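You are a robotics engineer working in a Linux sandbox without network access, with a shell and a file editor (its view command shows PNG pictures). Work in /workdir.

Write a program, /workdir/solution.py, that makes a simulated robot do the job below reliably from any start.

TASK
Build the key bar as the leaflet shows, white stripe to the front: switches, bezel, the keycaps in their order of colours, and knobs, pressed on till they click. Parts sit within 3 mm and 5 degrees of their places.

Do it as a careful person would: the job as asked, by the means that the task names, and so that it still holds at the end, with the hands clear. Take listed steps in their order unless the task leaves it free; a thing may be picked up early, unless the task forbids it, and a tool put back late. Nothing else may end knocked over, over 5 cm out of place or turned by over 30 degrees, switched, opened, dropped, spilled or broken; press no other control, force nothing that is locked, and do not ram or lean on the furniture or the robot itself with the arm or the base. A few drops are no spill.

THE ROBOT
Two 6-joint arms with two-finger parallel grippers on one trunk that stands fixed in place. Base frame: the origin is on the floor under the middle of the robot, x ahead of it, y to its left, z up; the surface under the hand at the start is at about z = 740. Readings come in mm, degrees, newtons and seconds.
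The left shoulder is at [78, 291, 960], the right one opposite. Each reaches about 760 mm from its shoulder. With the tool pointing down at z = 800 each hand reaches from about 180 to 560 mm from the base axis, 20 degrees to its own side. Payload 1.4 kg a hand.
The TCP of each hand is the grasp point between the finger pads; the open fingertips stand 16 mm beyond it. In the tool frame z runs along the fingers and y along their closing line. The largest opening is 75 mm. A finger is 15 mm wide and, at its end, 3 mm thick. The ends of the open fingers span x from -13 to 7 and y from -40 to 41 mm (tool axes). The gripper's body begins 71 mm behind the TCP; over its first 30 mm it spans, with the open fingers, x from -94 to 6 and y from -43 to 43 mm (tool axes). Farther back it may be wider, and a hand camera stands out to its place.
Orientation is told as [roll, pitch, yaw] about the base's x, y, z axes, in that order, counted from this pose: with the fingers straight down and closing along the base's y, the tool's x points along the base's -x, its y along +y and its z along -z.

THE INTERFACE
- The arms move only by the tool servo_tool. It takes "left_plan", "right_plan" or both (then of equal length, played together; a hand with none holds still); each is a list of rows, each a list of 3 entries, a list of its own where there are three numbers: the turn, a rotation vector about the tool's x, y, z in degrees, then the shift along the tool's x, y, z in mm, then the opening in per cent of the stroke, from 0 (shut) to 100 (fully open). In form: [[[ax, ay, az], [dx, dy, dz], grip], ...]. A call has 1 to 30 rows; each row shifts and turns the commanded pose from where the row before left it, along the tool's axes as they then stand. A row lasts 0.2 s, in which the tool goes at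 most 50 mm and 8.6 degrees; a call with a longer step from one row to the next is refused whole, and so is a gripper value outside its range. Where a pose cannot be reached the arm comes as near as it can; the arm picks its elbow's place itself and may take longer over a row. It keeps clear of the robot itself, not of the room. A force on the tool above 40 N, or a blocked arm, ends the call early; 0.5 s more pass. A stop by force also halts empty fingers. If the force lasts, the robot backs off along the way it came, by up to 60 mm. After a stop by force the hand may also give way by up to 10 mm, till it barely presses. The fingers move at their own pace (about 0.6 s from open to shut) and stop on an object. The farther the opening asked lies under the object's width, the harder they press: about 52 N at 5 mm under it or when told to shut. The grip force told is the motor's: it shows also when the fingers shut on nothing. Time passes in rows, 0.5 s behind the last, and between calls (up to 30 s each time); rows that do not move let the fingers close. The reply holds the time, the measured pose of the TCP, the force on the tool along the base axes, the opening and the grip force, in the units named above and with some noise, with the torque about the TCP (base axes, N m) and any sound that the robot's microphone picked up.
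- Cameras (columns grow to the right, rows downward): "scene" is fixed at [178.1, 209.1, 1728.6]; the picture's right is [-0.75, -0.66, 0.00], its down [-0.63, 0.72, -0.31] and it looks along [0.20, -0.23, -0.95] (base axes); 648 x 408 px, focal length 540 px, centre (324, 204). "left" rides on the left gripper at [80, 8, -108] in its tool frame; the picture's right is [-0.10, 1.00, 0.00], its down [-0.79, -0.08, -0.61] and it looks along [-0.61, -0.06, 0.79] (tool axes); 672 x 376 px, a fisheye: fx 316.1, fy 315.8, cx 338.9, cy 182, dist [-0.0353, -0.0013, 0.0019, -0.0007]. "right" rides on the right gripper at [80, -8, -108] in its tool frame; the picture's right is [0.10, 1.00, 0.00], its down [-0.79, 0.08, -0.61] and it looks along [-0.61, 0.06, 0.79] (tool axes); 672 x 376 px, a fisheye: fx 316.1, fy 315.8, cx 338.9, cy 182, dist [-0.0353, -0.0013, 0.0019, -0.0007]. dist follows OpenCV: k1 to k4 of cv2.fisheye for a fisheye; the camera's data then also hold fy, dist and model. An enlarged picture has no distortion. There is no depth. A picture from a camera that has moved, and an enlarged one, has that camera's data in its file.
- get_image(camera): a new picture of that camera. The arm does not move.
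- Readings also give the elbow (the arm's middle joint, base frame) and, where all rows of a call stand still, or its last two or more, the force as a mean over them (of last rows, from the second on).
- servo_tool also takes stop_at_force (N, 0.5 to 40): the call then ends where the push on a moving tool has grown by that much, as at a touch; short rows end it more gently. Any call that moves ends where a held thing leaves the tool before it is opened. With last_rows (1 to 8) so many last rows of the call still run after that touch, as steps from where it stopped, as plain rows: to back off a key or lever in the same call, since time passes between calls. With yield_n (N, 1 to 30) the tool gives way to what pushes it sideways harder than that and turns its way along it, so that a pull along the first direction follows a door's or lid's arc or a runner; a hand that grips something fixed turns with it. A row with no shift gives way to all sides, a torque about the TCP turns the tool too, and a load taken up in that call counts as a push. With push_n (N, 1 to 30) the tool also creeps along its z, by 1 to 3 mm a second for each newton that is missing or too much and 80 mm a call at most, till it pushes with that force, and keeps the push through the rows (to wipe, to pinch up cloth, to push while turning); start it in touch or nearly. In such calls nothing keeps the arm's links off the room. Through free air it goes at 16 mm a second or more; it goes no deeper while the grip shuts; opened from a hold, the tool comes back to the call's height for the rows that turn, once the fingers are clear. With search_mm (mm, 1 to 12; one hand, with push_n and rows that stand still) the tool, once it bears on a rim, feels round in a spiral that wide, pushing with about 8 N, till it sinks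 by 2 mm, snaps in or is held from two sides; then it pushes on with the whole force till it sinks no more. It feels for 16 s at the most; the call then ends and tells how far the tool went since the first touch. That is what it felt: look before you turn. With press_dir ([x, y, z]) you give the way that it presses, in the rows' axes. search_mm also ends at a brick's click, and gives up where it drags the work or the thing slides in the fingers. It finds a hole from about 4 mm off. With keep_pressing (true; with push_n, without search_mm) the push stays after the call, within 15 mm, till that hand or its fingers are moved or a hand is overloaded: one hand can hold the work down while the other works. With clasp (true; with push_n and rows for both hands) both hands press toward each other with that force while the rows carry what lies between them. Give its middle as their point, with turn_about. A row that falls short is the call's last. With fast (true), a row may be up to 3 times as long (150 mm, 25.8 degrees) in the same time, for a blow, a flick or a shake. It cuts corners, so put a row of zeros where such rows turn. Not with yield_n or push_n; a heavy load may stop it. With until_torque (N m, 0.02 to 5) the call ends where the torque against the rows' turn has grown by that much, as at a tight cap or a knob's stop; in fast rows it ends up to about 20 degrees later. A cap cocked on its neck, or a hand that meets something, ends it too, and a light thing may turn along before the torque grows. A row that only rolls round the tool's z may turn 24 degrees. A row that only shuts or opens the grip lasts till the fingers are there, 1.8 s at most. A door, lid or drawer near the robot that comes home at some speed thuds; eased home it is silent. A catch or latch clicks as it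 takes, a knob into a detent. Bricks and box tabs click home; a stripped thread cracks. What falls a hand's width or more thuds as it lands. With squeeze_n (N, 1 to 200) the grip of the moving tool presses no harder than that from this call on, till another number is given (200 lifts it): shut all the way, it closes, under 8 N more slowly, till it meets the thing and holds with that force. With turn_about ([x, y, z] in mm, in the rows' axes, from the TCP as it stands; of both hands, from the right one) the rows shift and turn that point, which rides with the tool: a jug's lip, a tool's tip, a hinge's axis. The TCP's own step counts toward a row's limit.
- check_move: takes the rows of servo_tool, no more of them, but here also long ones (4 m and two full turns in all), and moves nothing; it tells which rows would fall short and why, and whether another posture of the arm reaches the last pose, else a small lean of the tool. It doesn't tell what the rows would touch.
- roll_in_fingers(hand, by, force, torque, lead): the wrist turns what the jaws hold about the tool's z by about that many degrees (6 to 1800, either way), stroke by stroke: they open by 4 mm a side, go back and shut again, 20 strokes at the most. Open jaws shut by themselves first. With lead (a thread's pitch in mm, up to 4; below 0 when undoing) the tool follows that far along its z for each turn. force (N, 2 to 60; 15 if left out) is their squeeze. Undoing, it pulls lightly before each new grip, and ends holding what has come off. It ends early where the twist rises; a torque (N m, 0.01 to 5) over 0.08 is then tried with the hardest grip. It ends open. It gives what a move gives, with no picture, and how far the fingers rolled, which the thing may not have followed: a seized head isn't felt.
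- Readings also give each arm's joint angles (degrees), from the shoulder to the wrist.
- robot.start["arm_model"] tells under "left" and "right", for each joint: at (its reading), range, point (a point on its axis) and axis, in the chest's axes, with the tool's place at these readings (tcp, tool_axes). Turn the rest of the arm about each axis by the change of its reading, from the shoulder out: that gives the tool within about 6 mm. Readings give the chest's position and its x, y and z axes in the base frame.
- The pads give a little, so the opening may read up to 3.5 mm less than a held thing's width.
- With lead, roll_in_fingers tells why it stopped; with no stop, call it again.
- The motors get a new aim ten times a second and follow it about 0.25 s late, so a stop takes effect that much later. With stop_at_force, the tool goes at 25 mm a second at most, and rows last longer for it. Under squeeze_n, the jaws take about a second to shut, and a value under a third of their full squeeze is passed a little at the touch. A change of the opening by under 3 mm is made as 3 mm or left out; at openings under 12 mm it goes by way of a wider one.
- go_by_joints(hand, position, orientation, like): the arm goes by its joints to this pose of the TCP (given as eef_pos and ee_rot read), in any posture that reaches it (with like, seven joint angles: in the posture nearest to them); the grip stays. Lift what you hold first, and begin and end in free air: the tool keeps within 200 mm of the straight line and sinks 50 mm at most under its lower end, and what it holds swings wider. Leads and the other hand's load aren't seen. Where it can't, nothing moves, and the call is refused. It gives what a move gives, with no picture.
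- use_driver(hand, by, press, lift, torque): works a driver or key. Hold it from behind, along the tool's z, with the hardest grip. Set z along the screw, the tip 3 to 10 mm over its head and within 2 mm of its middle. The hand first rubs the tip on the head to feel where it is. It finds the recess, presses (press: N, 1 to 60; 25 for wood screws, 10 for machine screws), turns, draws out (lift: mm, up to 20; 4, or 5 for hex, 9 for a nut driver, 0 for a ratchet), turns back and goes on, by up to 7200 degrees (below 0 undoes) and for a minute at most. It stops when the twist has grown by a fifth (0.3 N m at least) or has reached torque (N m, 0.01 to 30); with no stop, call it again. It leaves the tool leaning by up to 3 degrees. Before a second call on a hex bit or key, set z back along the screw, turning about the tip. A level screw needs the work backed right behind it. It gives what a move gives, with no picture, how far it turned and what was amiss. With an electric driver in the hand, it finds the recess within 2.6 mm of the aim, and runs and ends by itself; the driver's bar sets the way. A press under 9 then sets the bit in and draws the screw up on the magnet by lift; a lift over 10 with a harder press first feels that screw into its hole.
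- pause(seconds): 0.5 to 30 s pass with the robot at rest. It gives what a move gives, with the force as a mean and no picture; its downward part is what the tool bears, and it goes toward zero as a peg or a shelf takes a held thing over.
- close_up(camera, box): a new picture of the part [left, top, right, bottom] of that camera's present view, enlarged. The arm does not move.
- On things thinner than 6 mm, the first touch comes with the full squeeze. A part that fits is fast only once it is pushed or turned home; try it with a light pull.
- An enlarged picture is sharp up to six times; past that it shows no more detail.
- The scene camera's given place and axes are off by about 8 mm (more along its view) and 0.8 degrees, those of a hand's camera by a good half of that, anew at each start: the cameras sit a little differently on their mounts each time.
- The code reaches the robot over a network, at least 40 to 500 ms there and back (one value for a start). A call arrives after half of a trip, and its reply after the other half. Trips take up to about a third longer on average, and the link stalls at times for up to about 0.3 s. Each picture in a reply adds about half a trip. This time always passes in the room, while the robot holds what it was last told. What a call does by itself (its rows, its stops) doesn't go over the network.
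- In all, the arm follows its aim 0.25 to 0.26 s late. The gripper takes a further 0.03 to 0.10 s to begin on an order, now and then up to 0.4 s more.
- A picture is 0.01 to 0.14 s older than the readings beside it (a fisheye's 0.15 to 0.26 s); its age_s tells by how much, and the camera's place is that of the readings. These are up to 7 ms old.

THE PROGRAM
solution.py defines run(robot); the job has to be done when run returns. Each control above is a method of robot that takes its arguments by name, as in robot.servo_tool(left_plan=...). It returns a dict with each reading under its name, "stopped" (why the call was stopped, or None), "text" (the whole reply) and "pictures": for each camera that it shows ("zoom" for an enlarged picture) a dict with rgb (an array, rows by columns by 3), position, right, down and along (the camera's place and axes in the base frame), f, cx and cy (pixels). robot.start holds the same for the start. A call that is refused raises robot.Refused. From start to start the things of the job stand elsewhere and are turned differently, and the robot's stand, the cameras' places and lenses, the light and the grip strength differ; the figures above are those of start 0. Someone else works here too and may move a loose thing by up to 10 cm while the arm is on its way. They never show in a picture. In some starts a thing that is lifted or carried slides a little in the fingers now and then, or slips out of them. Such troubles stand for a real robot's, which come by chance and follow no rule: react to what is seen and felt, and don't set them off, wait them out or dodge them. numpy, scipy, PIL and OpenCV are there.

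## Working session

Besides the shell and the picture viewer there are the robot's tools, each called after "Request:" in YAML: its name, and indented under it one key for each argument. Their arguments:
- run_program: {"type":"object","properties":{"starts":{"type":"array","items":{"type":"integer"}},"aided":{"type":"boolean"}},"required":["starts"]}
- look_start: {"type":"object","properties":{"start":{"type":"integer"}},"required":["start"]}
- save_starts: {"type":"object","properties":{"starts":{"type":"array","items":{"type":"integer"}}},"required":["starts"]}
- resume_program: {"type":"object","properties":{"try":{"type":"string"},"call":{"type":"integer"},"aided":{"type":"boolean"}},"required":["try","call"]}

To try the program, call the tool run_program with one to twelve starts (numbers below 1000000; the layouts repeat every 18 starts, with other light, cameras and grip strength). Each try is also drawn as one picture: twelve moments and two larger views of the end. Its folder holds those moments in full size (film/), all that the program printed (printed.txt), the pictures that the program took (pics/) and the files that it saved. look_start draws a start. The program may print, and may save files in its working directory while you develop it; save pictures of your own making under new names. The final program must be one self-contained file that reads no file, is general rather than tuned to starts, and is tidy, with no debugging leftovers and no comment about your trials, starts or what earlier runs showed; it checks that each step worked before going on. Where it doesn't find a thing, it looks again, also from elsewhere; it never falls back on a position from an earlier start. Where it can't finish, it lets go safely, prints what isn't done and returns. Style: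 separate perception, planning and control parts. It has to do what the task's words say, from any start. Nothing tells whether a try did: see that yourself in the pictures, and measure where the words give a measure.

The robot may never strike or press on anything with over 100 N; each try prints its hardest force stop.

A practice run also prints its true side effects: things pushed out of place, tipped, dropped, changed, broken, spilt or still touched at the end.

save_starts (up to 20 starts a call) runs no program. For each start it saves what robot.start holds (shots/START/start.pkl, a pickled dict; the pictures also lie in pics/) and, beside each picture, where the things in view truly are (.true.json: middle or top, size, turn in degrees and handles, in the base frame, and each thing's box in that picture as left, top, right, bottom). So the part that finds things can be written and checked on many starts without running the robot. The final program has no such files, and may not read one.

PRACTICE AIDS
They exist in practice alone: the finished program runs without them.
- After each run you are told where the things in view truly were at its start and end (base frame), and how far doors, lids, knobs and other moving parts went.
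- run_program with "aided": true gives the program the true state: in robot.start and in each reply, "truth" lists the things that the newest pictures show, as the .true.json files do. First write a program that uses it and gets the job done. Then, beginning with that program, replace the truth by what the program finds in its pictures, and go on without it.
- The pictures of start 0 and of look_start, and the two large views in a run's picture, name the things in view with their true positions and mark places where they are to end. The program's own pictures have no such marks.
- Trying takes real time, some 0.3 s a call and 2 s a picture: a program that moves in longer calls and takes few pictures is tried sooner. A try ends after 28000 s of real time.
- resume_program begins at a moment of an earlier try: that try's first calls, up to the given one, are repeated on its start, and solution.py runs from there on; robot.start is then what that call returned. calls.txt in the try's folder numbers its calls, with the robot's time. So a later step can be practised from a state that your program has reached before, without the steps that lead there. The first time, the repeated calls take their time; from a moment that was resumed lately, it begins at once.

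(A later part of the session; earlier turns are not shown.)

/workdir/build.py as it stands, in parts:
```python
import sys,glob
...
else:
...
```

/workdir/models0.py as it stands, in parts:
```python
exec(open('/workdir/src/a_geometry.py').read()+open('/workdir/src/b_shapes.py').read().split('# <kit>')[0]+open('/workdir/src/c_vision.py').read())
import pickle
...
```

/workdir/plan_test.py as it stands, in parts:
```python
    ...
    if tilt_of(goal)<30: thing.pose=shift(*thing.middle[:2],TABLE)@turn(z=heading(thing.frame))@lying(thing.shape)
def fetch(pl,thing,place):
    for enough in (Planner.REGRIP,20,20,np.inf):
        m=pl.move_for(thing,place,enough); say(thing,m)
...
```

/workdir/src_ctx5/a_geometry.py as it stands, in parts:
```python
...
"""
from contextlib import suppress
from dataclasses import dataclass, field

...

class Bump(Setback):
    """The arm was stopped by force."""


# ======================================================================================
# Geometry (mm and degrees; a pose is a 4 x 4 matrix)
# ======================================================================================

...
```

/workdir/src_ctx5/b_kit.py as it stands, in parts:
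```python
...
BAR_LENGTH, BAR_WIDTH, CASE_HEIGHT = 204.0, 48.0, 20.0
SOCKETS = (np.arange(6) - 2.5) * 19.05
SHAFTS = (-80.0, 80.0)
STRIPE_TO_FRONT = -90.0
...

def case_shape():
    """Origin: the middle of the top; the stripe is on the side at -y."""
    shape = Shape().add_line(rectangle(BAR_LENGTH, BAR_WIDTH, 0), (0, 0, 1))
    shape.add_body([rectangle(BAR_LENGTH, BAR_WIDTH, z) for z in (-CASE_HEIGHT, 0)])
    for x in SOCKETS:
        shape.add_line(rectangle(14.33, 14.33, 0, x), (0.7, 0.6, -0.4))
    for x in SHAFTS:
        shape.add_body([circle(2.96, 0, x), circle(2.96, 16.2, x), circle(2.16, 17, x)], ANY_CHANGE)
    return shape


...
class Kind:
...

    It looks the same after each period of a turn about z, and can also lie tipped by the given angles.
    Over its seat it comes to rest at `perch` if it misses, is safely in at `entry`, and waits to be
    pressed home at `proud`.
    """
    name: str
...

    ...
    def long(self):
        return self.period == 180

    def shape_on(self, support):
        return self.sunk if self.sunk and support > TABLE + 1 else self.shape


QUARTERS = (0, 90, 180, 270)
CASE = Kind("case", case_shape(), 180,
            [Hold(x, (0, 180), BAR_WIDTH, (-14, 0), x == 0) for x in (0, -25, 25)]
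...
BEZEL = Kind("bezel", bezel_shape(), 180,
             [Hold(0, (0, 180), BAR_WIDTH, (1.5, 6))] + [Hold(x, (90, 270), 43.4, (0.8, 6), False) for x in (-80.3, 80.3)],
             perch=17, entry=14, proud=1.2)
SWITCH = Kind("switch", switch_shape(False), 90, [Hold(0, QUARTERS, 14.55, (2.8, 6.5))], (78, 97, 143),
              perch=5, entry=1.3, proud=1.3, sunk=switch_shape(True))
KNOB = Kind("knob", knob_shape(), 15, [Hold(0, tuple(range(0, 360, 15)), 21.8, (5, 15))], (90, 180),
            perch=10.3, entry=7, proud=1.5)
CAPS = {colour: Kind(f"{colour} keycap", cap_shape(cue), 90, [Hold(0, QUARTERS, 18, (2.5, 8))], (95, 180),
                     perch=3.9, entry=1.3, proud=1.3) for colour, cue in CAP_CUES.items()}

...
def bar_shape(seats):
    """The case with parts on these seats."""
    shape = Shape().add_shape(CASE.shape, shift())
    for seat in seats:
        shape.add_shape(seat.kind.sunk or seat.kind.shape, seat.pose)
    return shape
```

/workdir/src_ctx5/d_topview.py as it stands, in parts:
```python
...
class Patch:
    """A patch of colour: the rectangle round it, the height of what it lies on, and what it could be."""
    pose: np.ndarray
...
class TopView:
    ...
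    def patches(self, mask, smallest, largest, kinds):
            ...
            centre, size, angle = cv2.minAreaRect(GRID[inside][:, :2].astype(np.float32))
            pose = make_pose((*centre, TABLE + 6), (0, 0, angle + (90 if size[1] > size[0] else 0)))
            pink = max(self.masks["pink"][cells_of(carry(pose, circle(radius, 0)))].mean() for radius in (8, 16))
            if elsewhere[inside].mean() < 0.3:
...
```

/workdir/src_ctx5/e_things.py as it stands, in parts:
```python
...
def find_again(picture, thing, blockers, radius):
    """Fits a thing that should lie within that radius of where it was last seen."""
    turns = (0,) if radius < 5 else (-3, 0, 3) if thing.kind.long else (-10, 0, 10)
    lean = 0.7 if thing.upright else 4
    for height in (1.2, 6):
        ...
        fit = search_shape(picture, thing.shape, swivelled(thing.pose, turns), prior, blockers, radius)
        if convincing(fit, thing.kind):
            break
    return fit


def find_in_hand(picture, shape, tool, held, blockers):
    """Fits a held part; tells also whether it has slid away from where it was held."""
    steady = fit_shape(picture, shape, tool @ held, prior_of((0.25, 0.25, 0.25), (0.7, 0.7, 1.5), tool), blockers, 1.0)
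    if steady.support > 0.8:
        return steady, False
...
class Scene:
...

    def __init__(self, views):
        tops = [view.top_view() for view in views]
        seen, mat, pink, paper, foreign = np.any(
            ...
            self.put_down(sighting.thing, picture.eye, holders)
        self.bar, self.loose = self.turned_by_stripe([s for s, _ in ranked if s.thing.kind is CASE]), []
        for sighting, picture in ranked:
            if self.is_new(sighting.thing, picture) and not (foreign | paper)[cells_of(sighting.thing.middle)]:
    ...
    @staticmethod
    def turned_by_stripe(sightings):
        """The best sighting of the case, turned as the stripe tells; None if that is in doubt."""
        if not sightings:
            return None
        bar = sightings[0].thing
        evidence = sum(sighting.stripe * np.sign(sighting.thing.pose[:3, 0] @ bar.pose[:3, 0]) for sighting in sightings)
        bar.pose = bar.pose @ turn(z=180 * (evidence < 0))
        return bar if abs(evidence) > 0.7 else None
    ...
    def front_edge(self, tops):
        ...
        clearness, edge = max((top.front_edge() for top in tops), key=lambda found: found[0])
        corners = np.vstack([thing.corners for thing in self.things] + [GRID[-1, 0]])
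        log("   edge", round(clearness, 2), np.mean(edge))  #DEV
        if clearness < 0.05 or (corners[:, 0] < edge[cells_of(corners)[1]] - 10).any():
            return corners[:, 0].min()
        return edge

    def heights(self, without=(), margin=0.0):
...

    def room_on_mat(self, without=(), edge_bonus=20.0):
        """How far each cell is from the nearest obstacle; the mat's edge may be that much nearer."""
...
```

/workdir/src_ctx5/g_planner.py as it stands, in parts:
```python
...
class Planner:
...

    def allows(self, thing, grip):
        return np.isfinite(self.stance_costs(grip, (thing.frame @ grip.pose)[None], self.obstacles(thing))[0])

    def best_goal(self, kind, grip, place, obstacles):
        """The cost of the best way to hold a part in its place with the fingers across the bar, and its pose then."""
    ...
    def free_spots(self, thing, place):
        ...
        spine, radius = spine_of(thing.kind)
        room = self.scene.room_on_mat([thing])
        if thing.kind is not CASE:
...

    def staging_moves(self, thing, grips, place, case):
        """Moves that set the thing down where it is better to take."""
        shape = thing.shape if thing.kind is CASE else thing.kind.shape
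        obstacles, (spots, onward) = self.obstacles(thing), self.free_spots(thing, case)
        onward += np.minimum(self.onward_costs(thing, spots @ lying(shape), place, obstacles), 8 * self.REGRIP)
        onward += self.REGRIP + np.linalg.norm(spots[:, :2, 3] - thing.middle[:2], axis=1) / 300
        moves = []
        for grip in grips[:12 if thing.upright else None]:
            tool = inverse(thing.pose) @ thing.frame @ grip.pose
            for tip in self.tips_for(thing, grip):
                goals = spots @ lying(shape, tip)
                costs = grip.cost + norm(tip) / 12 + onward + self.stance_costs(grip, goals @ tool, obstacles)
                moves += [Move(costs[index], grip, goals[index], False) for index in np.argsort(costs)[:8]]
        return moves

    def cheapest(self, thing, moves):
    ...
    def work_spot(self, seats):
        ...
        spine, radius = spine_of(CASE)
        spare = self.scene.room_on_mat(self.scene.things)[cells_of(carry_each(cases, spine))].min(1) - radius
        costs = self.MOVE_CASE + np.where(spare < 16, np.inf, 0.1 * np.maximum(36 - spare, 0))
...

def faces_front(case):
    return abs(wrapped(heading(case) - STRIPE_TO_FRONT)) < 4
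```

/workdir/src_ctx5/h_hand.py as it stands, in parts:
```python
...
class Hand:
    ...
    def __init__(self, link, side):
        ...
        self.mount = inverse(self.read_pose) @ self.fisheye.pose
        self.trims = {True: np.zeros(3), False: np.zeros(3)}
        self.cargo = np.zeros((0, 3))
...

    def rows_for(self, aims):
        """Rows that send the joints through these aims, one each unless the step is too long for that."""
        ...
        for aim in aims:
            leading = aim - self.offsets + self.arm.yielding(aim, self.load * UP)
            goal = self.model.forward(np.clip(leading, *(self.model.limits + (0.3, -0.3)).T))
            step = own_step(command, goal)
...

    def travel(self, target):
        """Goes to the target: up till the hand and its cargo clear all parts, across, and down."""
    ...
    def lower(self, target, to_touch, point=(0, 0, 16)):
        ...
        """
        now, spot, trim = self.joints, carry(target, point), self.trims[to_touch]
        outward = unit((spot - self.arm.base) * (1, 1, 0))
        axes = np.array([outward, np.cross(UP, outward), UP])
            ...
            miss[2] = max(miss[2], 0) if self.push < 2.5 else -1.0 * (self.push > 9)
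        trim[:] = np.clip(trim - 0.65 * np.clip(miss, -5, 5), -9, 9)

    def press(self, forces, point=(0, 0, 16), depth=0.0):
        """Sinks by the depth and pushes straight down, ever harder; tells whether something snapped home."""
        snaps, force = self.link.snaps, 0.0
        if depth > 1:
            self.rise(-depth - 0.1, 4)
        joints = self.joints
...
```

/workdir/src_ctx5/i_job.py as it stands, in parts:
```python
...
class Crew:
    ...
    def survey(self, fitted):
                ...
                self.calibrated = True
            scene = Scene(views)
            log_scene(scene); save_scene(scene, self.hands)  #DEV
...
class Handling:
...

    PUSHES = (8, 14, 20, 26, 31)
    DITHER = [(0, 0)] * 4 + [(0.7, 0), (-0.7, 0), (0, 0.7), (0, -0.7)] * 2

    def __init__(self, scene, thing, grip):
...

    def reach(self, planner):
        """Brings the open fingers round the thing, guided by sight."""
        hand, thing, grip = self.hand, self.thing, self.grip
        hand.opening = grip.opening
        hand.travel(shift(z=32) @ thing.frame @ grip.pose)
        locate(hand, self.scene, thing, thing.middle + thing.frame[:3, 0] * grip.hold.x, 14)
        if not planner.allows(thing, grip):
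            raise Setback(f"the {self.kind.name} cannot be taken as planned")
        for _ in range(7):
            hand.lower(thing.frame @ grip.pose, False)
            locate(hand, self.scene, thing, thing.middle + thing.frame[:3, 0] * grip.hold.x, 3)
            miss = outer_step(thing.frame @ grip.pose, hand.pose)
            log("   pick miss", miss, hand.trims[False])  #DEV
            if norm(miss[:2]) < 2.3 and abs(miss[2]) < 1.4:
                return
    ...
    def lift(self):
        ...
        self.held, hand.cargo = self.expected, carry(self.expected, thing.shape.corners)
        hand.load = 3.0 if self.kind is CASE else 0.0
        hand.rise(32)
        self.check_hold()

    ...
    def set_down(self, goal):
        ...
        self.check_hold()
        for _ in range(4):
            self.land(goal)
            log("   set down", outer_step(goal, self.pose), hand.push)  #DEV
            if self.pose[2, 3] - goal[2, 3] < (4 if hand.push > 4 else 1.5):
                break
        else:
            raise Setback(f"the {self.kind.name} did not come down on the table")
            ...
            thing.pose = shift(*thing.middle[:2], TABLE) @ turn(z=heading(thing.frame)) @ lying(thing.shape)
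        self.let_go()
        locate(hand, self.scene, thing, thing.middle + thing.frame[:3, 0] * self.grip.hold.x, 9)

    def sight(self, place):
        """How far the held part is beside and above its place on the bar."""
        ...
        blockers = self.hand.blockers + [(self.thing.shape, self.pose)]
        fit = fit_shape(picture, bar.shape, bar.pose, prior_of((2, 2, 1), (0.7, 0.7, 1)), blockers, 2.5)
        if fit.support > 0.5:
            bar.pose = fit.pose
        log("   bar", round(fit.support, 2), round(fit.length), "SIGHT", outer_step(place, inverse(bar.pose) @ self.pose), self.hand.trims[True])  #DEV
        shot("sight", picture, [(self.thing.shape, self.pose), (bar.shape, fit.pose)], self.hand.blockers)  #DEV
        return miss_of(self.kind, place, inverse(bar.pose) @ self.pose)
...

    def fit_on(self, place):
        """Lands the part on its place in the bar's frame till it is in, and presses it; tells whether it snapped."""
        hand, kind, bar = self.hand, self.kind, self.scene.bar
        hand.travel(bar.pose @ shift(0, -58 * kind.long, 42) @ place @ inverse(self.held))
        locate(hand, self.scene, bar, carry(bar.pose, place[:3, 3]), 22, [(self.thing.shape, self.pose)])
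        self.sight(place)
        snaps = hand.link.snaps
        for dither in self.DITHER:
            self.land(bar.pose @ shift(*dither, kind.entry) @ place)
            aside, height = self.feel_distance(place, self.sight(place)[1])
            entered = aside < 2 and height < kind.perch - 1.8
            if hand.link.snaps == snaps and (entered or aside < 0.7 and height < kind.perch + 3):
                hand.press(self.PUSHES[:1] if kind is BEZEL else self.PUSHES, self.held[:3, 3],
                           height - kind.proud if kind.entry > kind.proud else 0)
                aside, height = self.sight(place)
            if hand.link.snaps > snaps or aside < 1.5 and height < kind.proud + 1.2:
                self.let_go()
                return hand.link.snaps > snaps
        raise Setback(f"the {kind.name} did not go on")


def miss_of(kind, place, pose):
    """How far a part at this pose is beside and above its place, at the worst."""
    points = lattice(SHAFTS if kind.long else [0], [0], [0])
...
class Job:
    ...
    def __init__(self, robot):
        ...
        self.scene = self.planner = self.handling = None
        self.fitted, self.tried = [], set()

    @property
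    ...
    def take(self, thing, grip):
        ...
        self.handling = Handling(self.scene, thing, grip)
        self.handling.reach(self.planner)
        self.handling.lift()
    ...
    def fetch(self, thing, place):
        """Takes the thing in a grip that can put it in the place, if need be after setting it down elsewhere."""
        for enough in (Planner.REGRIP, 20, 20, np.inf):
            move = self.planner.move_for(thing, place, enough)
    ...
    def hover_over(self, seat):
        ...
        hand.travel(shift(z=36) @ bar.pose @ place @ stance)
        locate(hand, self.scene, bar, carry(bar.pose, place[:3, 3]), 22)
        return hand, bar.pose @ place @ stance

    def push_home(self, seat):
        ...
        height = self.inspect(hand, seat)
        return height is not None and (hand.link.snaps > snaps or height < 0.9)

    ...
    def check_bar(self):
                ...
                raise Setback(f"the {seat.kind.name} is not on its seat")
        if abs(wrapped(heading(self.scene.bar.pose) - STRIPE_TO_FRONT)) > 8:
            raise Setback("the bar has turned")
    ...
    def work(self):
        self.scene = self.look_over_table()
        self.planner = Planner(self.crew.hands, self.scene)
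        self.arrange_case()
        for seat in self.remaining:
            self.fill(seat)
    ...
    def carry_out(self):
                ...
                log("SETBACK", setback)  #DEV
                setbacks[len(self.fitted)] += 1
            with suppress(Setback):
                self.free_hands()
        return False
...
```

```bash
cd /workdir && cat > p1.py <<'EOF'
from ed import sub
# ---- kit
sub('b_kit.py','''def case_shape():
    """Origin: the middle of the top; the stripe is on the side at -y."""
    shape = Shape().add_line(rectangle(BAR_LENGTH, BAR_WIDTH, 0), (0, 0, 1))
    shape.add_body([rectangle(BAR_LENGTH, BAR_WIDTH, z) for z in (-CASE_HEIGHT, 0)])
    for x in SOCKETS:
        shape.add_line(rectangle(14.33, 14.33, 0, x), (0.7, 0.6, -0.4))
    for x in SHAFTS:
        shape.add_body([circle(2.96, 0, x), circle(2.96, 16.2, x), circle(2.16, 17, x)], ANY_CHANGE)
    return shape
''','''def case_shape(covered):
    """Origin: the middle of the top; the stripe is on the side at -y. Covered by the bezel, its top does not show."""
    shape = Shape().add_body([rectangle(BAR_LENGTH, BAR_WIDTH, z) for z in (-CASE_HEIGHT, 0)])
    for x in SHAFTS:
        shape.add_body([circle(2.96, 0, x), circle(2.96, 16.2, x), circle(2.16, 17, x)], ANY_CHANGE)
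    if not covered:
        shape.add_line(rectangle(BAR_LENGTH, BAR_WIDTH, 0), (0, 0, 1))
        for x in SOCKETS:
            shape.add_line(rectangle(14.33, 14.33, 0, x), (0.7, 0.6, -0.4))
    return shape
''')
sub('b_kit.py','''    Over its seat it comes to rest at `perch` if it misses, is safely in at `entry`, and waits to be
    pressed home at `proud`.
''','''    Over its seat it comes to rest at the height `perch` if it misses, is safely in below `entry`, and waits
    to be pressed home at `proud`.
''')
sub('b_kit.py','''        return self.period == 180

''','''        return self.period == 180

    @property
    def round(self):
        return self.period < 90

''')
sub('b_kit.py','CASE = Kind("case", case_shape(), 180,','CASE = Kind("case", case_shape(False), 180,')
sub('b_kit.py','''             [Hold(0, (0, 180), BAR_WIDTH, (1.5, 6))] + [Hold(x, (90, 270), 43.4, (0.8, 6), False) for x in (-80.3, 80.3)],
             perch=17, entry=14, proud=1.2)''','''             [Hold(0, (0, 180), BAR_WIDTH, (1.5, 6))]
             + [Hold(x, (90, 270), 43.4, (0.8, 6), False) for x in (-80.3, 80.3)],
             perch=17, entry=15, proud=1.2)''')
sub('b_kit.py','perch=5, entry=1.3, proud=1.3, sunk','perch=5, entry=3.6, proud=1.3, sunk')
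sub('b_kit.py','perch=10.3, entry=7, proud=1.5)','perch=10.3, entry=8.5, proud=1.5)')
sub('b_kit.py','perch=3.9, entry=1.3, proud=1.3) for','perch=3.9, entry=3.0, proud=1.3) for')
sub('b_kit.py','''    """The case with parts on these seats."""
    shape = Shape().add_shape(CASE.shape, shift())
    for seat in seats:
        shape.add_shape(seat.kind.sunk or seat.kind.shape, seat.pose)
    return shape''','''    """The case with parts on these seats; a switch under its keycap does not show."""
    shape = case_shape(any(seat.kind is BEZEL for seat in seats))
    capped = [seat.pose[0, 3] for seat in seats if seat.kind in CAPS.values()]
    for seat in seats:
        if not (seat.kind is SWITCH and seat.pose[0, 3] in capped):
            shape.add_shape(seat.kind.sunk or seat.kind.shape, seat.pose)
    return shape''')
# ---- top view: long patches are laid stripe to the front
sub('d_topview.py','''            pose = make_pose((*centre, TABLE + 6), (0, 0, angle + (90 if size[1] > size[0] else 0)))
''','''            along = STRIPE_TO_FRONT + wrapped(angle + 90 * (size[1] > size[0]) - STRIPE_TO_FRONT, 180)
            pose = make_pose((*centre, TABLE + 6), (0, 0, along))
''')
sub('d_topview.py','''    """A patch of colour: the rectangle round it, the height of what it lies on, and what it could be."""''',
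'''    """A patch of colour: the rectangle round it with its -y side to the front, the height of what it
    lies on, and what it could be."""''')
# ---- things
sub('e_things.py','''    turns = (0,) if radius < 5 else (-3, 0, 3) if thing.kind.long else (-10, 0, 10)
''','''    turning = radius >= 5 and not (thing.kind.round and thing.upright)
    turns = np.array([-1, 0, 1] if turning else [0]) * (radius / 4 if thing.kind.long else 10)
''')
sub('e_things.py','''    def __init__(self, views):
        tops =''','''    def __init__(self, views, begun):
        tops =''')
sub('e_things.py','''        self.bar, self.loose = self.turned_by_stripe([s for s, _ in ranked if s.thing.kind is CASE]), []
''','''        self.bar = self.turned_by_stripe([sighting for sighting, _ in ranked if sighting.thing.kind is CASE], begun)
        self.loose = []
''')
sub('e_things.py','''    def turned_by_stripe(sightings):
        """The best sighting of the case, turned as the stripe tells; None if that is in doubt."""
        if not sightings:
            return None
        bar = sightings[0].thing
        evidence = sum(sighting.stripe * np.sign(sighting.thing.pose[:3, 0] @ bar.pose[:3, 0]) for sighting in sightings)
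''','''    def turned_by_stripe(sightings, begun):
        """The best sighting of the case, turned as the stripe tells; None if that is in doubt.
        Once the building has begun, the stripe is expected at the front."""
        if not sightings:
            return None
        bar = sightings[0].thing
        evidence = -2 * begun * bar.pose[1, 0] + sum(
            sighting.stripe * np.sign(sighting.thing.pose[:3, 0] @ bar.pose[:3, 0]) for sighting in sightings)
''')
sub('e_things.py','''        corners = np.vstack([thing.corners for thing in self.things] + [GRID[-1, 0]])
        log("   edge", round(clearness, 2), np.mean(edge))  #DEV
        if clearness < 0.05 or (corners[:, 0] < edge[cells_of(corners)[1]] - 10).any():
            return corners[:, 0].min()
        return edge
''','''        middles = np.array([thing.middle for thing in self.things] + [GRID[-1, 0]])
        log("   edge", round(clearness, 2), np.mean(edge))  #DEV
        if clearness < 0.05 or (middles[:, 0] < edge[cells_of(middles)[1]] - 10).any():
            return middles[:, 0].min() - 10
        return edge
''')
sub('e_things.py','''    def room_on_mat(self, without=(), edge_bonus=20.0):''','''    def room_on_mat(self, without, edge_bonus):''')
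sub('g_planner.py','room = self.scene.room_on_mat([thing])','room = self.scene.room_on_mat([thing], -5)')
sub('g_planner.py','self.scene.room_on_mat(self.scene.things)[','self.scene.room_on_mat(self.scene.things, 7)[')
sub('i_job.py','scene = Scene(views)','scene = Scene(views, bool(fitted))')
EOF
python3 p1.py && cat > t24.py <<'EOF'
__name__='x'
exec(open('t22.py').read())
def blockers_of(p):
    out=[]
    for solids,T in p.d['blockers']: s=Shape(); s.solids=solids; out.append((s,T))
    return out
ims=[]
for n in sorted(glob.glob('runs/035_start19/*_seen.pkl')):
    p=back(n[:-4]); pose,size,sup,kinds=p.d['patch']
    if kinds[0]!='case': continue
    k=int(n.split('/')[-1][:3]); fitted=SEATS[:11] if k<350 else SEATS[:14]; bl=blockers_of(p); B=bar_shape(fitted)
    pose=make_pose(pose[:3,3],(0,0,-90+wrapped(heading(pose)+90,180)))
    patch=Patch(pose,size,sup,[CASE]); t=time.time()
    f=try_as(p,patch,Thing(CASE,B,pose,TABLE),[0],bl)
    prior=prior_of((3,3,1.2),(.7,.7,1))
    riv=[search_shape(p,B,[f.pose@shift(19.05*j)],prior,bl,3,1).merit/max(f.merit,1) for j in (-2,-1,1,2)]
    print(k,size.round(),round(f.support,2),round(f.length),P(f.pose),round(p.scale_at(f.pose[:3,3]),1),np.round(riv,2))
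    if len(ims)<6 and k%3==0: ims.append(overlay(p,B,f.pose,bl,900,0.93))
cv2.imwrite('view/b.png',np.vstack([np.hstack(ims[:3]),np.hstack(ims[3:6])]))
EOF
cat t22.py | head -20; python3 t24.py 2>&1 | tail -45
```

```text
exec(open('lib.py').read())
def overlay(p,shape,pose,bl,most=900,k=2):
    im=cv2.resize(p.rgb[...,::-1],None,fx=k,fy=k,interpolation=cv2.INTER_CUBIC); im=np.clip(im*1.25,0,255).astype(np.uint8)
    e=visible_edges(p,shape,pose,bl,most=most); px,nm=e.in_picture(p,pose); off,st=find_edges(p,px,nm,e.cues,3.0)
    ok=(np.abs(off)<max(1,0.2*p.scale_at(pose[:3,3])))&(st>1.5)
    for q,o in zip(px,ok): cv2.circle(im,(int(q[0]*16*k-8),int(q[1]*16*k-8)),22,(0,255,0) if o else (255,0,255),-1,cv2.LINE_AA,4)
    return im
if __name__=='__main__':
  ims=[]
  for n,fit in (('runs/031_start0/bar_left1_110',SEATS[:13]+SEATS[14:]),('runs/031_start0/hover24',SEATS[:9])):
    p=back(n); bl=[(gripper_shape(p.d['width']+.6),p.d['tool'])]; B=bar_shape(fit)
    f=search_shape(p,B,[p.d['case']],prior_of((8,8,3),(1,1,2)),bl,10); f=fit_shape(p,B,f.pose,prior_of((8,8,3),(1,1,2)),bl); print(f.support,f.length)
    ims.append(overlay(p,B,f.pose,bl,700,1.4))
  cv2.imwrite('view/b.png',np.hstack(ims))
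255 [219.  48.] 0.87 1121 [348.94  -9.54 758.99] yaw -89.7 tilt 1.1 1.8 [0.27 0.44 0.44 0.18]
259 [212.  48.] 0.82 1022 [346.69 -11.89 759.53] yaw -90.0 tilt 1.0 2.0 [0.27 0.51 0.53 0.17]
264 [219.  46.] 0.78 1077 [344.73 -13.13 760.43] yaw -89.9 tilt 1.8 2.0 [0.18 0.43 0.53 0.26]
267 [198.  47.] 0.81 1123 [348.92  -9.61 761.37] yaw -89.4 tilt 1.5 2.0 [0.24 0.48 0.56 0.27]
273 [215.  48.] 0.86 1121 [346.86  -9.51 761.79] yaw -89.5 tilt 2.0 1.8 [0.32 0.63 0.49 0.16]
282 [222.  46.] 0.77 1130 [348.35  -9.68 761.64] yaw -89.7 tilt 0.6 1.9 [0.23 0.59 0.47 0.18]
288 [224.  47.] 0.89 1165 [347.98 -12.69 765.88] yaw -89.9 tilt 2.3 1.0 [0.3  0.58 0.49 0.21]
295 [208.  51.] 0.84 1077 [345.7   -8.43 763.07] yaw -89.9 tilt 1.6 2.4 [0.27 0.63 0.58 0.24]
315 [216.  51.] 0.89 1122 [347.47 -12.63 760.57] yaw -90.1 tilt 1.2 1.9 [0.29 0.48 0.5  0.19]
318 [210.  48.] 0.82 1004 [344.23 -11.57 759.85] yaw -89.9 tilt 1.3 2.0 [0.28 0.53 0.51 0.16]
322 [225.  48.] 0.85 1171 [346.88 -11.88 759.74] yaw -89.5 tilt 0.7 1.6 [0.22 0.43 0.57 0.29]
325 [213.  47.] 0.85 1174 [349.38  -9.68 760.52] yaw -89.5 tilt 1.1 1.8 [0.2  0.46 0.55 0.25]
330 [221.  48.] 0.86 1138 [346.61  -9.77 762.25] yaw -89.3 tilt 1.9 1.8 [0.3  0.62 0.54 0.24]
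334 [212.  52.] 0.88 1116 [345.56  -8.19 762.98] yaw -89.8 tilt 1.6 2.2 [0.35 0.63 0.56 0.23]
338 [225.  48.] 0.77 1155 [348.54  -9.75 762.15] yaw -89.6 tilt 0.9 1.9 [0.28 0.56 0.47 0.14]
401 [226.  47.] 0.84 1075 [347.75 -11.61 762.03] yaw -89.9 tilt 0.6 1.9 [0.26 0.47 0.42 0.25]
412 [220.  46.] 0.92 1214 [346.08 -12.02 759.56] yaw -90.3 tilt 0.7 1.7 [0.2  0.42 0.43 0.19]
414 [213.  51.] 0.91 1131 [346.46 -12.47 760.29] yaw -90.3 tilt 0.7 2.1 [0.26 0.48 0.43 0.2 ]
416 [218.  46.] 0.76 1084 [346.8  -11.64 760.55] yaw -89.8 tilt 0.6 1.9 [0.15 0.39 0.39 0.22]
424 [208.  51.] 0.88 1089 [346.22 -12.31 761.73] yaw -90.1 tilt 0.6 2.3 [0.29 0.48 0.34 0.19]
439 [210.  56.] 0.88 1138 [345.78  -7.85 762.73] yaw -90.0 tilt 0.8 2.3 [0.26 0.54 0.47 0.22]
451 [222.  49.] 0.89 1116 [348.15 -12.89 762.37] yaw -90.1 tilt 0.9 2.0 [0.22 0.5  0.38 0.24]
453 [201.  50.] 0.91 1103 [346.31  -8.67 762.95] yaw -89.8 tilt 0.7 2.0 [0.24 0.5  0.47 0.29]
455 [226.  46.] 0.84 1061 [348.27  -9.16 760.7 ] yaw -90.0 tilt 0.4 1.8 [0.23 0.51 0.35 0.17]
461 [234.  46.] 0.94 1157 [348.51 -13.02 765.82] yaw -90.2 tilt 1.2 1.0 [0.23 0.52 0.4  0.22]
463 [218.  48.] 0.93 1192 [345.64 -12.24 759.78] yaw -90.4 tilt 0.8 1.7 [0.22 0.43 0.44 0.17]
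465 [212.  48.] 0.93 1138 [345.84 -12.75 760.14] yaw -90.3 tilt 0.9 1.8 [0.24 0.46 0.36 0.2 ]
467 [226.  46.] 0.81 1219 [347.54 -11.14 760.85] yaw -89.9 tilt 0.4 1.7 [0.19 0.38 0.42 0.22]
472 [193.  48.] 0.92 1118 [347.09  -8.71 762.29] yaw -89.8 tilt 0.9 1.2 [0.29 0.49 0.42 0.21]
476 [213.  56.] 0.92 1143 [346.42 -12.49 762.38] yaw -90.1 tilt 0.7 2.2 [0.29 0.51 0.46 0.22]
487 [210.  52.] 0.87 1111 [345.85  -7.77 762.35] yaw -90.0 tilt 0.8 2.3 [0.28 0.53 0.47 0.22]
```

```bash
cd /workdir && cat > p2.py <<'EOF'
from ed import sub
sub('a_geometry.py','''from contextlib import suppress
''','''from collections import defaultdict
from contextlib import suppress
''')
sub('a_geometry.py','''class Bump(Setback):
    """The arm was stopped by force."""
''','''class Bump(Setback):
    """The arm was stopped by force."""


class Replan(Setback):
    """A thing lies otherwise than was planned for, but it is known where."""
''')
sub('b_kit.py','''SOCKETS = (np.arange(6) - 2.5) * 19.05
''','''PITCH = 19.05
SOCKETS = (np.arange(6) - 2.5) * PITCH
''')
sub('e_things.py','''        if convincing(fit, thing.kind):
            break
    return fit
''','''        if convincing(fit, thing.kind):
            break
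    if thing.kind is CASE and radius >= 5:
        rivals = [search_shape(picture, thing.shape, [fit.pose @ shift(PITCH * keys)], prior, blockers, 3, 1)
                  for keys in (-2, -1, 1, 2)]
        log("   rivals", np.array([rival.merit / max(fit.merit, 1) for rival in rivals]))  #DEV
        fit = max([fit] + rivals, key=lambda rival: rival.merit)
    return fit
''')
# ---- planner
sub('g_planner.py','''    def allows(self, thing, grip):
        return np.isfinite(self.stance_costs(grip, (thing.frame @ grip.pose)[None], self.obstacles(thing))[0])

''','')
sub('g_planner.py','''    def staging_moves(self, thing, grips, place, case):
        """Moves that set the thing down where it is better to take."""
        shape = thing.shape if thing.kind is CASE else thing.kind.shape
        obstacles, (spots, onward) = self.obstacles(thing), self.free_spots(thing, case)
        onward += np.minimum(self.onward_costs(thing, spots @ lying(shape), place, obstacles), 8 * self.REGRIP)
        onward += self.REGRIP + np.linalg.norm(spots[:, :2, 3] - thing.middle[:2], axis=1) / 300
        moves = []
        for grip in grips[:12 if thing.upright else None]:
            tool = inverse(thing.pose) @ thing.frame @ grip.pose
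            for tip in self.tips_for(thing, grip):
                goals = spots @ lying(shape, tip)
                costs = grip.cost + norm(tip) / 12 + onward + self.stance_costs(grip, goals @ tool, obstacles)
                moves += [Move(costs[index], grip, goals[index], False) for index in np.argsort(costs)[:8]]
        return moves
''','''    def righting_costs(self, thing, spots, obstacles):
        """What it would cost to raise a tipped thing that lies as it does now, but at each of these spots."""
        costs = np.full(len(spots), 8 * self.REGRIP)
        for grip in self.all_grips(thing.holds, TILTS):
            points = carry(inverse(thing.pose) @ thing.frame @ grip.pose, gripper_points(grip.opening))
            tips = [norm(tip) % 90 for tip in self.tips_for(thing, grip)
                    if carry(lying(thing.shape, tip), points)[:, 2].min() > 0.5]
            if tips:
                costs = np.minimum(costs, grip.cost + min(tips) / 12
                                   + self.stance_costs(grip, spots @ grip.pose, obstacles))
        return costs

    def staging_moves(self, thing, grips, place, case):
        """Moves that set the thing down where it is better to take; a tipped one is raised if that can be done."""
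        shape = thing.shape if thing.kind is CASE else thing.kind.shape
        obstacles, (spots, staging) = self.obstacles(thing), self.free_spots(thing, case)
        staging += self.REGRIP + np.linalg.norm(spots[:, :2, 3] - thing.middle[:2], axis=1) / 300
        onward = np.minimum(self.onward_costs(thing, spots @ lying(shape), place, obstacles), 8 * self.REGRIP)
        unraised = None if thing.upright else 10 * self.REGRIP + self.righting_costs(thing, spots, obstacles)
        moves = []
        for grip in grips[:12 if thing.upright else None]:
            tool = inverse(thing.pose) @ thing.frame @ grip.pose
            ways = [(lying(shape, tip), onward + norm(tip) / 12) for tip in self.tips_for(thing, grip)]
            for pose, later in ways + ([] if thing.upright else [(inverse(thing.frame) @ thing.pose, unraised)]):
                goals = spots @ pose
                costs = grip.cost + staging + later + self.stance_costs(grip, goals @ tool, obstacles)
                moves += [Move(costs[index], grip, goals[index], False) for index in np.argsort(costs)[:8]]
        return moves
''')
sub('g_planner.py','''def faces_front(case):''','''class Seeker:
    """Where to aim a part at its seat. Sight is a little off, and each landing that misses tells where not."""

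    SPOTS = lattice(np.arange(-3, 3.1, 0.25), np.arange(-3, 3.1, 0.25))
    DOUBT, CAPTURE, SCATTER = (0.9, 0.6), 0.8, 0.5

    def __init__(self):
        self.odds = np.exp(-0.5 * np.sum((self.SPOTS / self.DOUBT) ** 2, axis=1))

    def missed_at(self, offset):
        self.odds *= 1 - 0.8 * np.exp(-(np.linalg.norm(self.SPOTS - offset, axis=1) / self.CAPTURE) ** 4)

    @property
    def aim(self):
        apart = np.linalg.norm(self.SPOTS[:, None] - self.SPOTS, axis=2)
        return self.SPOTS[np.argmax(np.exp(-0.5 * (apart / self.SCATTER) ** 2) @ self.odds)]


def faces_front(case):''')
# ---- hand
sub('h_hand.py','''self.trims = {True: np.zeros(3), False: np.zeros(3)}''','''self.trims = defaultdict(lambda: np.zeros(3))''')
sub('h_hand.py','''            leading = aim - self.offsets + self.arm.yielding(aim, self.load * UP)
''','''            leading = aim - self.offsets + self.bearing_up(aim, self.load)
''')
sub('h_hand.py','''    def rows_for(self, aims):''','''    def bearing_up(self, joints, load):
        """How far the joints' aims have to lead for the arm to bear up that load at the cargo's middle."""
        return self.arm.yielding(joints, load * UP, self.cargo.sum(0) / max(len(self.cargo), 1))

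    def rows_for(self, aims):''')
sub('h_hand.py','''    def travel(self, target):''','''    def hoist(self, height):
        """Lifts the cargo; a heavy one's weight is corrected by how far the arm falls short."""
        top = shift(z=height) @ self.pose
        self.rise(height)
        short = top[2, 3] - self.pose[2, 3]
        log("   hoist short", round(short, 1))  #DEV
        if self.load and short > 10:
            per_newton = outer_step(self.pose, self.arm.forward(self.joints + self.bearing_up(self.joints, 1)))[2]
            self.load += min((short - 5) / per_newton, 2.5)
            self.rise(short)

    def travel(self, target):''')
sub('h_hand.py','''        now, spot, trim = self.joints, carry(target, point), self.trims[to_touch]
''','''        now, spot = self.joints, carry(target, point)
        trim = self.trims[to_touch, round(tilt_of(target @ POINTING_DOWN) / 30), self.load > 0]
''')
sub('h_hand.py','''        trim[:] = np.clip(trim - 0.65 * np.clip(miss, -5, 5), -9, 9)
''','''        trim[:] = np.clip(trim - 0.65 * np.clip(miss, -5, 5), -9, 9)
        log("      trim", miss, trim)  #DEV
''')
# ---- handling
sub('i_job.py','''    PUSHES = (8, 14, 20, 26, 31)
    DITHER = [(0, 0)] * 4 + [(0.7, 0), (-0.7, 0), (0, 0.7), (0, -0.7)] * 2
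''','''    PUSHES = (8, 14, 20, 26, 31)
    LANDINGS = 18
''')
sub('i_job.py','''    def reach(self, planner):
        """Brings the open fingers round the thing, guided by sight."""
        hand, thing, grip = self.hand, self.thing, self.grip
        hand.opening = grip.opening
        hand.travel(shift(z=32) @ thing.frame @ grip.pose)
        locate(hand, self.scene, thing, thing.middle + thing.frame[:3, 0] * grip.hold.x, 14)
        if not planner.allows(thing, grip):
            raise Setback(f"the {self.kind.name} cannot be taken as planned")
        for _ in range(7):
            hand.lower(thing.frame @ grip.pose, False)
            locate(hand, self.scene, thing, thing.middle + thing.frame[:3, 0] * grip.hold.x, 3)
            miss = outer_step(thing.frame @ grip.pose, hand.pose)
            log("   pick miss", miss, hand.trims[False])  #DEV
''','''    def locate(self, radius):
        """Measures the loose thing round the place of the grip."""
        thing = self.thing
        return locate(self.hand, self.scene, thing, thing.middle + thing.frame[:3, 0] * self.grip.hold.x, radius)

    def reach(self):
        """Brings the open fingers round the thing, guided by sight."""
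        hand, thing, grip = self.hand, self.thing, self.grip
        hand.opening, planned = grip.opening, thing.frame @ grip.pose
        hand.travel(shift(z=32) @ planned)
        eye = self.locate(14).eye
        change = outer_step(planned, thing.frame @ grip.pose)
        if norm(change[:2]) > 11 or abs(change[5]) > 15 or hand.arm.room(thing.frame @ grip.pose) < -1:
            thing.pose = thing.resting_pose(eye)
            raise Replan(f"the {self.kind.name} cannot be taken as planned")
        for _ in range(8):
            hand.lower(thing.frame @ grip.pose, False)
            self.locate(3)
            miss = outer_step(thing.frame @ grip.pose, hand.pose)
            log("   pick miss", miss)  #DEV
''')
sub('i_job.py','''        hand.load = 3.0 if self.kind is CASE else 0.0
        hand.rise(32)
''','''        hand.load = 3.3 if self.kind is CASE else 0.0
        hand.hoist(32)
''')
sub('i_job.py','''        for _ in range(4):
            self.land(goal)
            log("   set down", outer_step(goal, self.pose), hand.push)  #DEV
            if self.pose[2, 3] - goal[2, 3] < (4 if hand.push > 4 else 1.5):
                break
''','''        for allowed in (4, 4, 5, 6, 8, 10):
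            self.land(goal)
            self.check_hold()
            miss = outer_step(goal, self.pose)
            log("   set down", miss, hand.push)  #DEV
            if norm(miss[:2]) < allowed and miss[2] < (4 if hand.push > 4 else 1.5):
                break
''')
sub('i_job.py','''        self.let_go()
        locate(hand, self.scene, thing, thing.middle + thing.frame[:3, 0] * self.grip.hold.x, 9)
''','''        self.let_go()
        eye = self.locate(14).eye
        thing.pose = thing.resting_pose(eye)
''')
sub('i_job.py','''        fit = fit_shape(picture, bar.shape, bar.pose, prior_of((2, 2, 1), (0.7, 0.7, 1)), blockers, 2.5)
        if fit.support > 0.5:
            bar.pose = fit.pose
        log("   bar", round(fit.support, 2), round(fit.length), "SIGHT", outer_step(place, inverse(bar.pose) @ self.pose), self.hand.trims[True])  #DEV
''','''        fit = fit_shape(picture, bar.shape, bar.pose, prior_of((1.2, 1.2, 0.6), (0.4, 0.4, 0.7)), blockers, 2.5)
        if fit.support > 0.5:
            bar.pose = fit.pose
        log("   bar", round(fit.support, 2), round(fit.length), "SIGHT", outer_step(place, inverse(bar.pose) @ self.pose), "F", self.hand.push)  #DEV
''')
s=open('src/i_job.py').read()
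a=s.index('    def fit_on(self, place):'); b=s.index('def miss_of(')
s=s[:a]+'''    def fit_on(self, place):
        """Lands the part on its place in the bar's frame till it is in, and presses it; tells whether it snapped."""
        hand, kind, bar = self.hand, self.kind, self.scene.bar
        hand.travel(bar.pose @ shift(0, -58 * kind.long, 42) @ place @ inverse(self.held))
        locate(hand, self.scene, bar, carry(bar.pose, place[:3, 3]), 12, [(self.thing.shape, self.pose)])
        self.sight(place)
        snaps, seeker = hand.link.snaps, Seeker()
        for _ in range(self.LANDINGS):
            self.land(bar.pose @ shift(*seeker.aim, kind.entry - 2) @ place)
            aside, height = self.feel_distance(place, self.sight(place)[1])
            entered = aside < 2.2 and height < kind.entry
            if entered and hand.link.snaps == snaps:
                hand.press(self.PUSHES[:1] if kind is BEZEL else self.PUSHES, self.held[:3, 3], height - kind.proud)
                height = self.sight(place)[1]
            if hand.link.snaps > snaps or entered and height < kind.proud + 1.2:
                self.let_go()
                return hand.link.snaps > snaps
            seeker.missed_at(outer_step(place, inverse(bar.pose) @ self.pose)[:2])
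            log("   aim", seeker.aim)  #DEV
        raise Setback(f"the {kind.name} did not go on")


'''+s[b:]
open('src/i_job.py','w').write(s)
sub('h_hand.py','''        if depth > 1:
''','''        if depth > 2.5:
''')
sub('i_job.py','self.handling.reach(self.planner)','self.handling.reach()')
sub('i_job.py','for enough in (Planner.REGRIP, 20, 20, np.inf):','for enough in (Planner.REGRIP, 20, 20, 20, 20, np.inf):')
sub('i_job.py','''        locate(hand, self.scene, bar, carry(bar.pose, place[:3, 3]), 22)
        return hand''','''        locate(hand, self.scene, bar, carry(bar.pose, place[:3, 3]), 12)
        return hand''')
sub('i_job.py','''        return height is not None and (hand.link.snaps > snaps or height < 0.9)''','''        return height is not None and (hand.link.snaps > snaps or height < 2.8)''')
sub('i_job.py','''        self.scene = self.look_over_table()
        self.planner = Planner(self.crew.hands, self.scene)
        self.arrange_case()
''','''        if self.in_doubt:
            self.scene = self.look_over_table()
            self.planner = Planner(self.crew.hands, self.scene)
        self.arrange_case()
''')
sub('i_job.py','''        self.fitted, self.tried = [], set()
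''','''        self.fitted, self.tried, self.in_doubt = [], set(), True
''')
sub('i_job.py','''                setbacks[len(self.fitted)] += 1
''','''                setbacks[len(self.fitted)] += 1
                self.in_doubt = not isinstance(setback, Replan)
''')
sub('i_job.py','''        if abs(wrapped(heading(self.scene.bar.pose) - STRIPE_TO_FRONT)) > 8:''','''        if not faces_front(self.scene.bar.pose):''')
EOF
python3 p2.py && sed -i 's/^def fetch(pl,thing,place):/def fetch(pl,thing,place):/; s/for enough in (Planner.REGRIP,20,20,np.inf):/for enough in (Planner.REGRIP,20,20,20,20,np.inf):/' plan_test.py && cat > t25.py <<'EOF'
__name__='x'
exec(open('/workdir/plan_test.py').read())
hands,sc=load_scene('runs/035_start19/496_scene.pkl'); pl=Planner(hands,sc); sc.bar.shape=bar_shape(SEATS[:14])
k=sc.loose[0]; t0=time.time(); fetch(pl,k,sc.bar.pose@SEATS[14].pose); print(time.time()-t0)
rng=np.random.default_rng(0)
for kind,seat in ((KNOB,14),(CAPS['red'],7),(SWITCH,0)):
  for tip in kind.tipped:
    for _ in range(2):
      sc.loose=[Thing(kind,kind.shape,make_pose((rng.uniform(400,470),rng.uniform(-250,-130),740),(0,0,rng.uniform(0,360)))@lying(kind.shape,(0,tip,0)),TABLE)]
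      print(kind.name,tip); t0=time.time()
      try: fetch(pl,sc.loose[0],sc.bar.pose@SEATS[seat].pose)
      except Setback as e: print('SETBACK',e)
      print('  t',round(time.time()-t0,1))
EOF
python3 t25.py 2>&1 | cut -c1-170
```

```text
  knob           [438.6  -17.41 751.68] yaw 154.7 tilt 92.8 right x 0 tilt 0 roll 60.0 cost 35.6 stage [448.05 -31.67 751.68] yaw -71.7 tilt 92.8
  knob           [448.05 -31.67 751.68] yaw -71.7 tilt 92.8 left x 0 tilt 40 roll -33.0 cost 5.9 stage [424.83 -22.57 742.27] yaw -120.0 tilt 12.0
  knob           [424. -24. 740.] yaw -120.0 tilt 0.0 right x 0 tilt 0 roll 77.0 cost 0.0 LAST [347.27 -93.09 766.7 ] yaw 14.8 tilt 0.0
4.226090908050537
knob 90
  knob           [ 436.9  -219.65  750.93] yaw 14.8 tilt 90.0 right x 0 tilt 0 roll -2.0 cost 35.7 stage [ 426.06 -207.68  750.93] yaw 105.0 tilt 90.0
  knob           [ 426.06 -207.68  750.93] yaw 105.0 tilt 90.0 left x 0 tilt 40 roll -18.0 cost 6.2 stage [446.83 -22.57 742.27] yaw -120.0 tilt 12.0
  knob           [446. -24. 740.] yaw -120.0 tilt 0.0 right x 0 tilt 0 roll 76.0 cost 0.0 LAST [347.27 -93.09 766.7 ] yaw 14.8 tilt 0.0
  t 4.2
knob 90
  knob           [ 394.37 -148.26  750.93] yaw -31.4 tilt 90.0 right x 0 tilt 0 roll 50.0 cost 35.7 stage [ 424.   -163.95  750.93] yaw 90.0 tilt 90.0
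  knob           [ 424.   -163.95  750.93] yaw 90.0 tilt 90.0 left x 0 tilt 40 roll -36.0 cost 6.0 stage [446.83 -22.57 742.27] yaw -120.0 tilt 12.0
  knob           [446. -24. 740.] yaw -120.0 tilt 0.0 right x 0 tilt 0 roll 76.0 cost 0.0 LAST [347.27 -93.09 766.7 ] yaw 14.8 tilt 0.0
  t 5.1
knob 180
  knob           [ 442.46 -162.46  755.9 ] yaw 15.7 tilt 180.0 right x 0 tilt 48 roll 4.0 cost 12.4 stage [ 446.   -163.95  750.93] yaw 90.0 tilt 90.0
  knob           [ 446.   -163.95  750.93] yaw 90.0 tilt 90.0 left x 0 tilt 40 roll -38.0 cost 6.0 stage [446.83 -22.57 742.27] yaw -120.0 tilt 12.0
  knob           [446. -24. 740.] yaw -120.0 tilt 0.0 right x 0 tilt 0 roll 76.0 cost 0.0 LAST [347.27 -93.09 766.7 ] yaw 14.8 tilt 0.0
  t 4.2
knob 180
  knob           [ 465.46 -152.1   755.9 ] yaw -179.0 tilt 180.0 right x 0 tilt 0 roll 18.0 cost 34.9 stage [ 468.  -156.   755.9] yaw -75.0 tilt 180.0
  knob           [ 468.  -156.   755.9] yaw -75.0 tilt 180.0 left x 0 tilt 48 roll -22.0 cost 13.1 stage [427.98 -17.12 750.93] yaw -120.0 tilt 90.0
  knob           [427.98 -17.12 750.93] yaw -120.0 tilt 90.0 right x 0 tilt 40 roll -21.0 cost 5.7 stage [446.83 -25.43 742.27] yaw 120.0 tilt 12.0
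  knob           [446. -24. 740.] yaw 120.0 tilt 0.0 right x 0 tilt 0 roll -79.0 cost 0.0 LAST [347.27 -93.09 766.7 ] yaw 89.8 tilt 0.0
  t 6.4
red keycap 95
  red keycap     [ 460.86 -239.44  749.37] yaw 82.7 tilt 95.0 right x 0 tilt 30 roll -80.0 cost 6.2 stage [ 466.66 -241.67  743.69] yaw -60.0 tilt 24.0
  red keycap     [ 468. -244.  740.] yaw -60.0 tilt 0.0 right x 0 tilt 0 roll 63.0 cost 0.0 LAST [347.67  34.54 766.6 ] yaw 89.8 tilt 0.0
  t 2.4
red keycap 95
  red keycap     [ 418.65 -144.72  749.37] yaw 14.9 tilt 95.0 right x 0 tilt 30 roll 9.0 cost 6.3 stage [ 424.   -158.69  743.69] yaw 90.0 tilt 24.0
  red keycap     [ 424. -156.  740.] yaw 90.0 tilt 0.0 right x 0 tilt 0 roll -62.0 cost 0.0 LAST [347.67  34.54 766.6 ] yaw 89.8 tilt 0.0
  t 2.1
red keycap 180
  red keycap     [ 420.98 -199.28  753.21] yaw -169.8 tilt 180.0 right x 0 tilt 0 roll 5.0 cost 35.3 stage [ 424.   -200.    753.21] yaw -90.0 tilt 180.0
  red keycap     [ 424.   -200.    753.21] yaw -90.0 tilt 180.0 left x 0 tilt 48 roll -31.0 cost 13.4 stage [449.29 -18.3  749.37] yaw 60.0 tilt 95.0
  red keycap     [449.29 -18.3  749.37] yaw 60.0 tilt 95.0 right x 0 tilt 30 roll -23.0 cost 6.2 stage [446.7  -26.59 743.69] yaw 105.0 tilt 24.0
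  red keycap     [446. -24. 740.] yaw 105.0 tilt 0.0 right x 0 tilt 0 roll -64.0 cost 0.0 LAST [347.67  34.54 766.6 ] yaw 89.8 tilt 0.0
  t 5.8
red keycap 180
  red keycap     [ 408.7  -169.53  753.21] yaw 53.0 tilt 180.0 right x 0 tilt 48 roll -31.0 cost 12.9 stage [ 403.7  -184.36  749.37] yaw -75.0 tilt 95.0
  red keycap     [ 403.7  -184.36  749.37] yaw -75.0 tilt 95.0 right x 0 tilt 30 roll 105.0 cost 7.0 stage [ 402.   -180.69  743.69] yaw 90.0 tilt 24.0
  red keycap     [ 402. -178.  740.] yaw 90.0 tilt 0.0 right x 0 tilt 0 roll -64.0 cost 0.0 LAST [347.67  34.54 766.6 ] yaw 89.8 tilt 0.0
  t 3.7
switch 78
  switch         [ 440.44 -203.91  747.54] yaw -1.0 tilt 78.0 right x 0 tilt 0 roll 14.0 cost 35.3 stage [ 446.   -241.36  747.54] yaw -90.0 tilt 78.0
  switch         [ 446.   -241.36  747.54] yaw -90.0 tilt 78.0 right x 0 tilt 30 roll -88.0 cost 5.2 stage [ 446.15 -244.54  745.81] yaw 105.0 tilt 12.0
  switch         [ 446.  -244.   744.6] yaw 105.0 tilt 0.0 right x 0 tilt 0 roll -90.0 cost 0.0 LAST [347.67  34.54 760.  ] yaw 89.8 tilt 0.0
  t 4.6
switch 78
  switch         [ 470.2  -165.59  747.54] yaw -125.8 tilt 78.0 right x 0 tilt 30 roll -36.0 cost 5.2 stage [ 467.85 -177.46  745.81] yaw -75.0 tilt 12.0
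  switch         [ 468.  -178.   744.6] yaw -75.0 tilt 0.0 right x 0 tilt 0 roll 86.0 cost 0.0 LAST [347.67  34.54 760.  ] yaw 89.8 tilt 0.0
  t 1.9
switch 97
  switch         [ 446.42 -205.34  747.93] yaw -131.4 tilt 97.0 right x 0 tilt 0 roll -31.0 cost 36.7 stage [ 424.69 -202.59  747.93] yaw -75.0 tilt 97.0
  switch         [ 424.69 -202.59  747.93] yaw -75.0 tilt 97.0 right x 0 tilt 30 roll 99.0 cost 6.7 stage [ 424.   -201.1   746.76] yaw 90.0 tilt 24.0
  switch         [ 424.  -200.   744.6] yaw 90.0 tilt 0.0 right x 0 tilt 0 roll -68.0 cost 0.0 LAST [347.67  34.54 760.  ] yaw 89.8 tilt 0.0
  t 3.8
switch 97
  switch         [ 451.49 -189.45  747.93] yaw -68.3 tilt 97.0 right x 0 tilt 30 roll 92.0 cost 6.2 stage [ 446.   -179.1   746.76] yaw 90.0 tilt 24.0
  switch         [ 446.  -178.   744.6] yaw 90.0 tilt 0.0 right x 0 tilt 0 roll -66.0 cost 0.0 LAST [347.67  34.54 760.  ] yaw 89.8 tilt 0.0
  t 2.2
switch 143
  switch         [ 432.52 -142.61  749.27] yaw 156.3 tilt 143.0 right x 0 tilt 0 roll 43.0 cost 33.7 stage [ 445.58 -132.43  749.27] yaw 105.0 tilt 143.0
  switch         [ 445.58 -132.43  749.27] yaw 105.0 tilt 143.0 right x 0 tilt 30 roll -88.0 cost 10.7 stage [ 446.68 -136.55  747.54] yaw 105.0 tilt 78.0
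  switch         [ 446.68 -136.55  747.54] yaw 105.0 tilt 78.0 left x 0 tilt 30 roll -25.0 cost 5.6 stage [446.28 -23.51 745.81] yaw -120.0 tilt 12.0
  switch         [446.  -24.  744.6] yaw -120.0 tilt 0.0 right x 0 tilt 0 roll 61.0 cost 0.0 LAST [347.67  34.54 760.  ] yaw -0.2 tilt 0.0
  t 7.2
switch 143
  switch         [ 425.75 -182.88  749.27] yaw -64.1 tilt 143.0 right x 0 tilt 30 roll 90.0 cost 10.7 stage [ 424.68 -180.55  747.54] yaw 105.0 tilt 78.0
  switch         [ 424.68 -180.55  747.54] yaw 105.0 tilt 78.0 right x 0 tilt 30 roll 103.0 cost 5.9 stage [ 424.   -178.56  745.81] yaw 90.0 tilt 12.0
  switch         [ 424.  -178.   744.6] yaw 90.0 tilt 0.0 right x 0 tilt 0 roll -65.0 cost 0.0 LAST [347.67  34.54 760.  ] yaw 89.8 tilt 0.0
  t 4.7
```

```bash
cd /workdir
python3 build.py
```

```text
2125 lines
```

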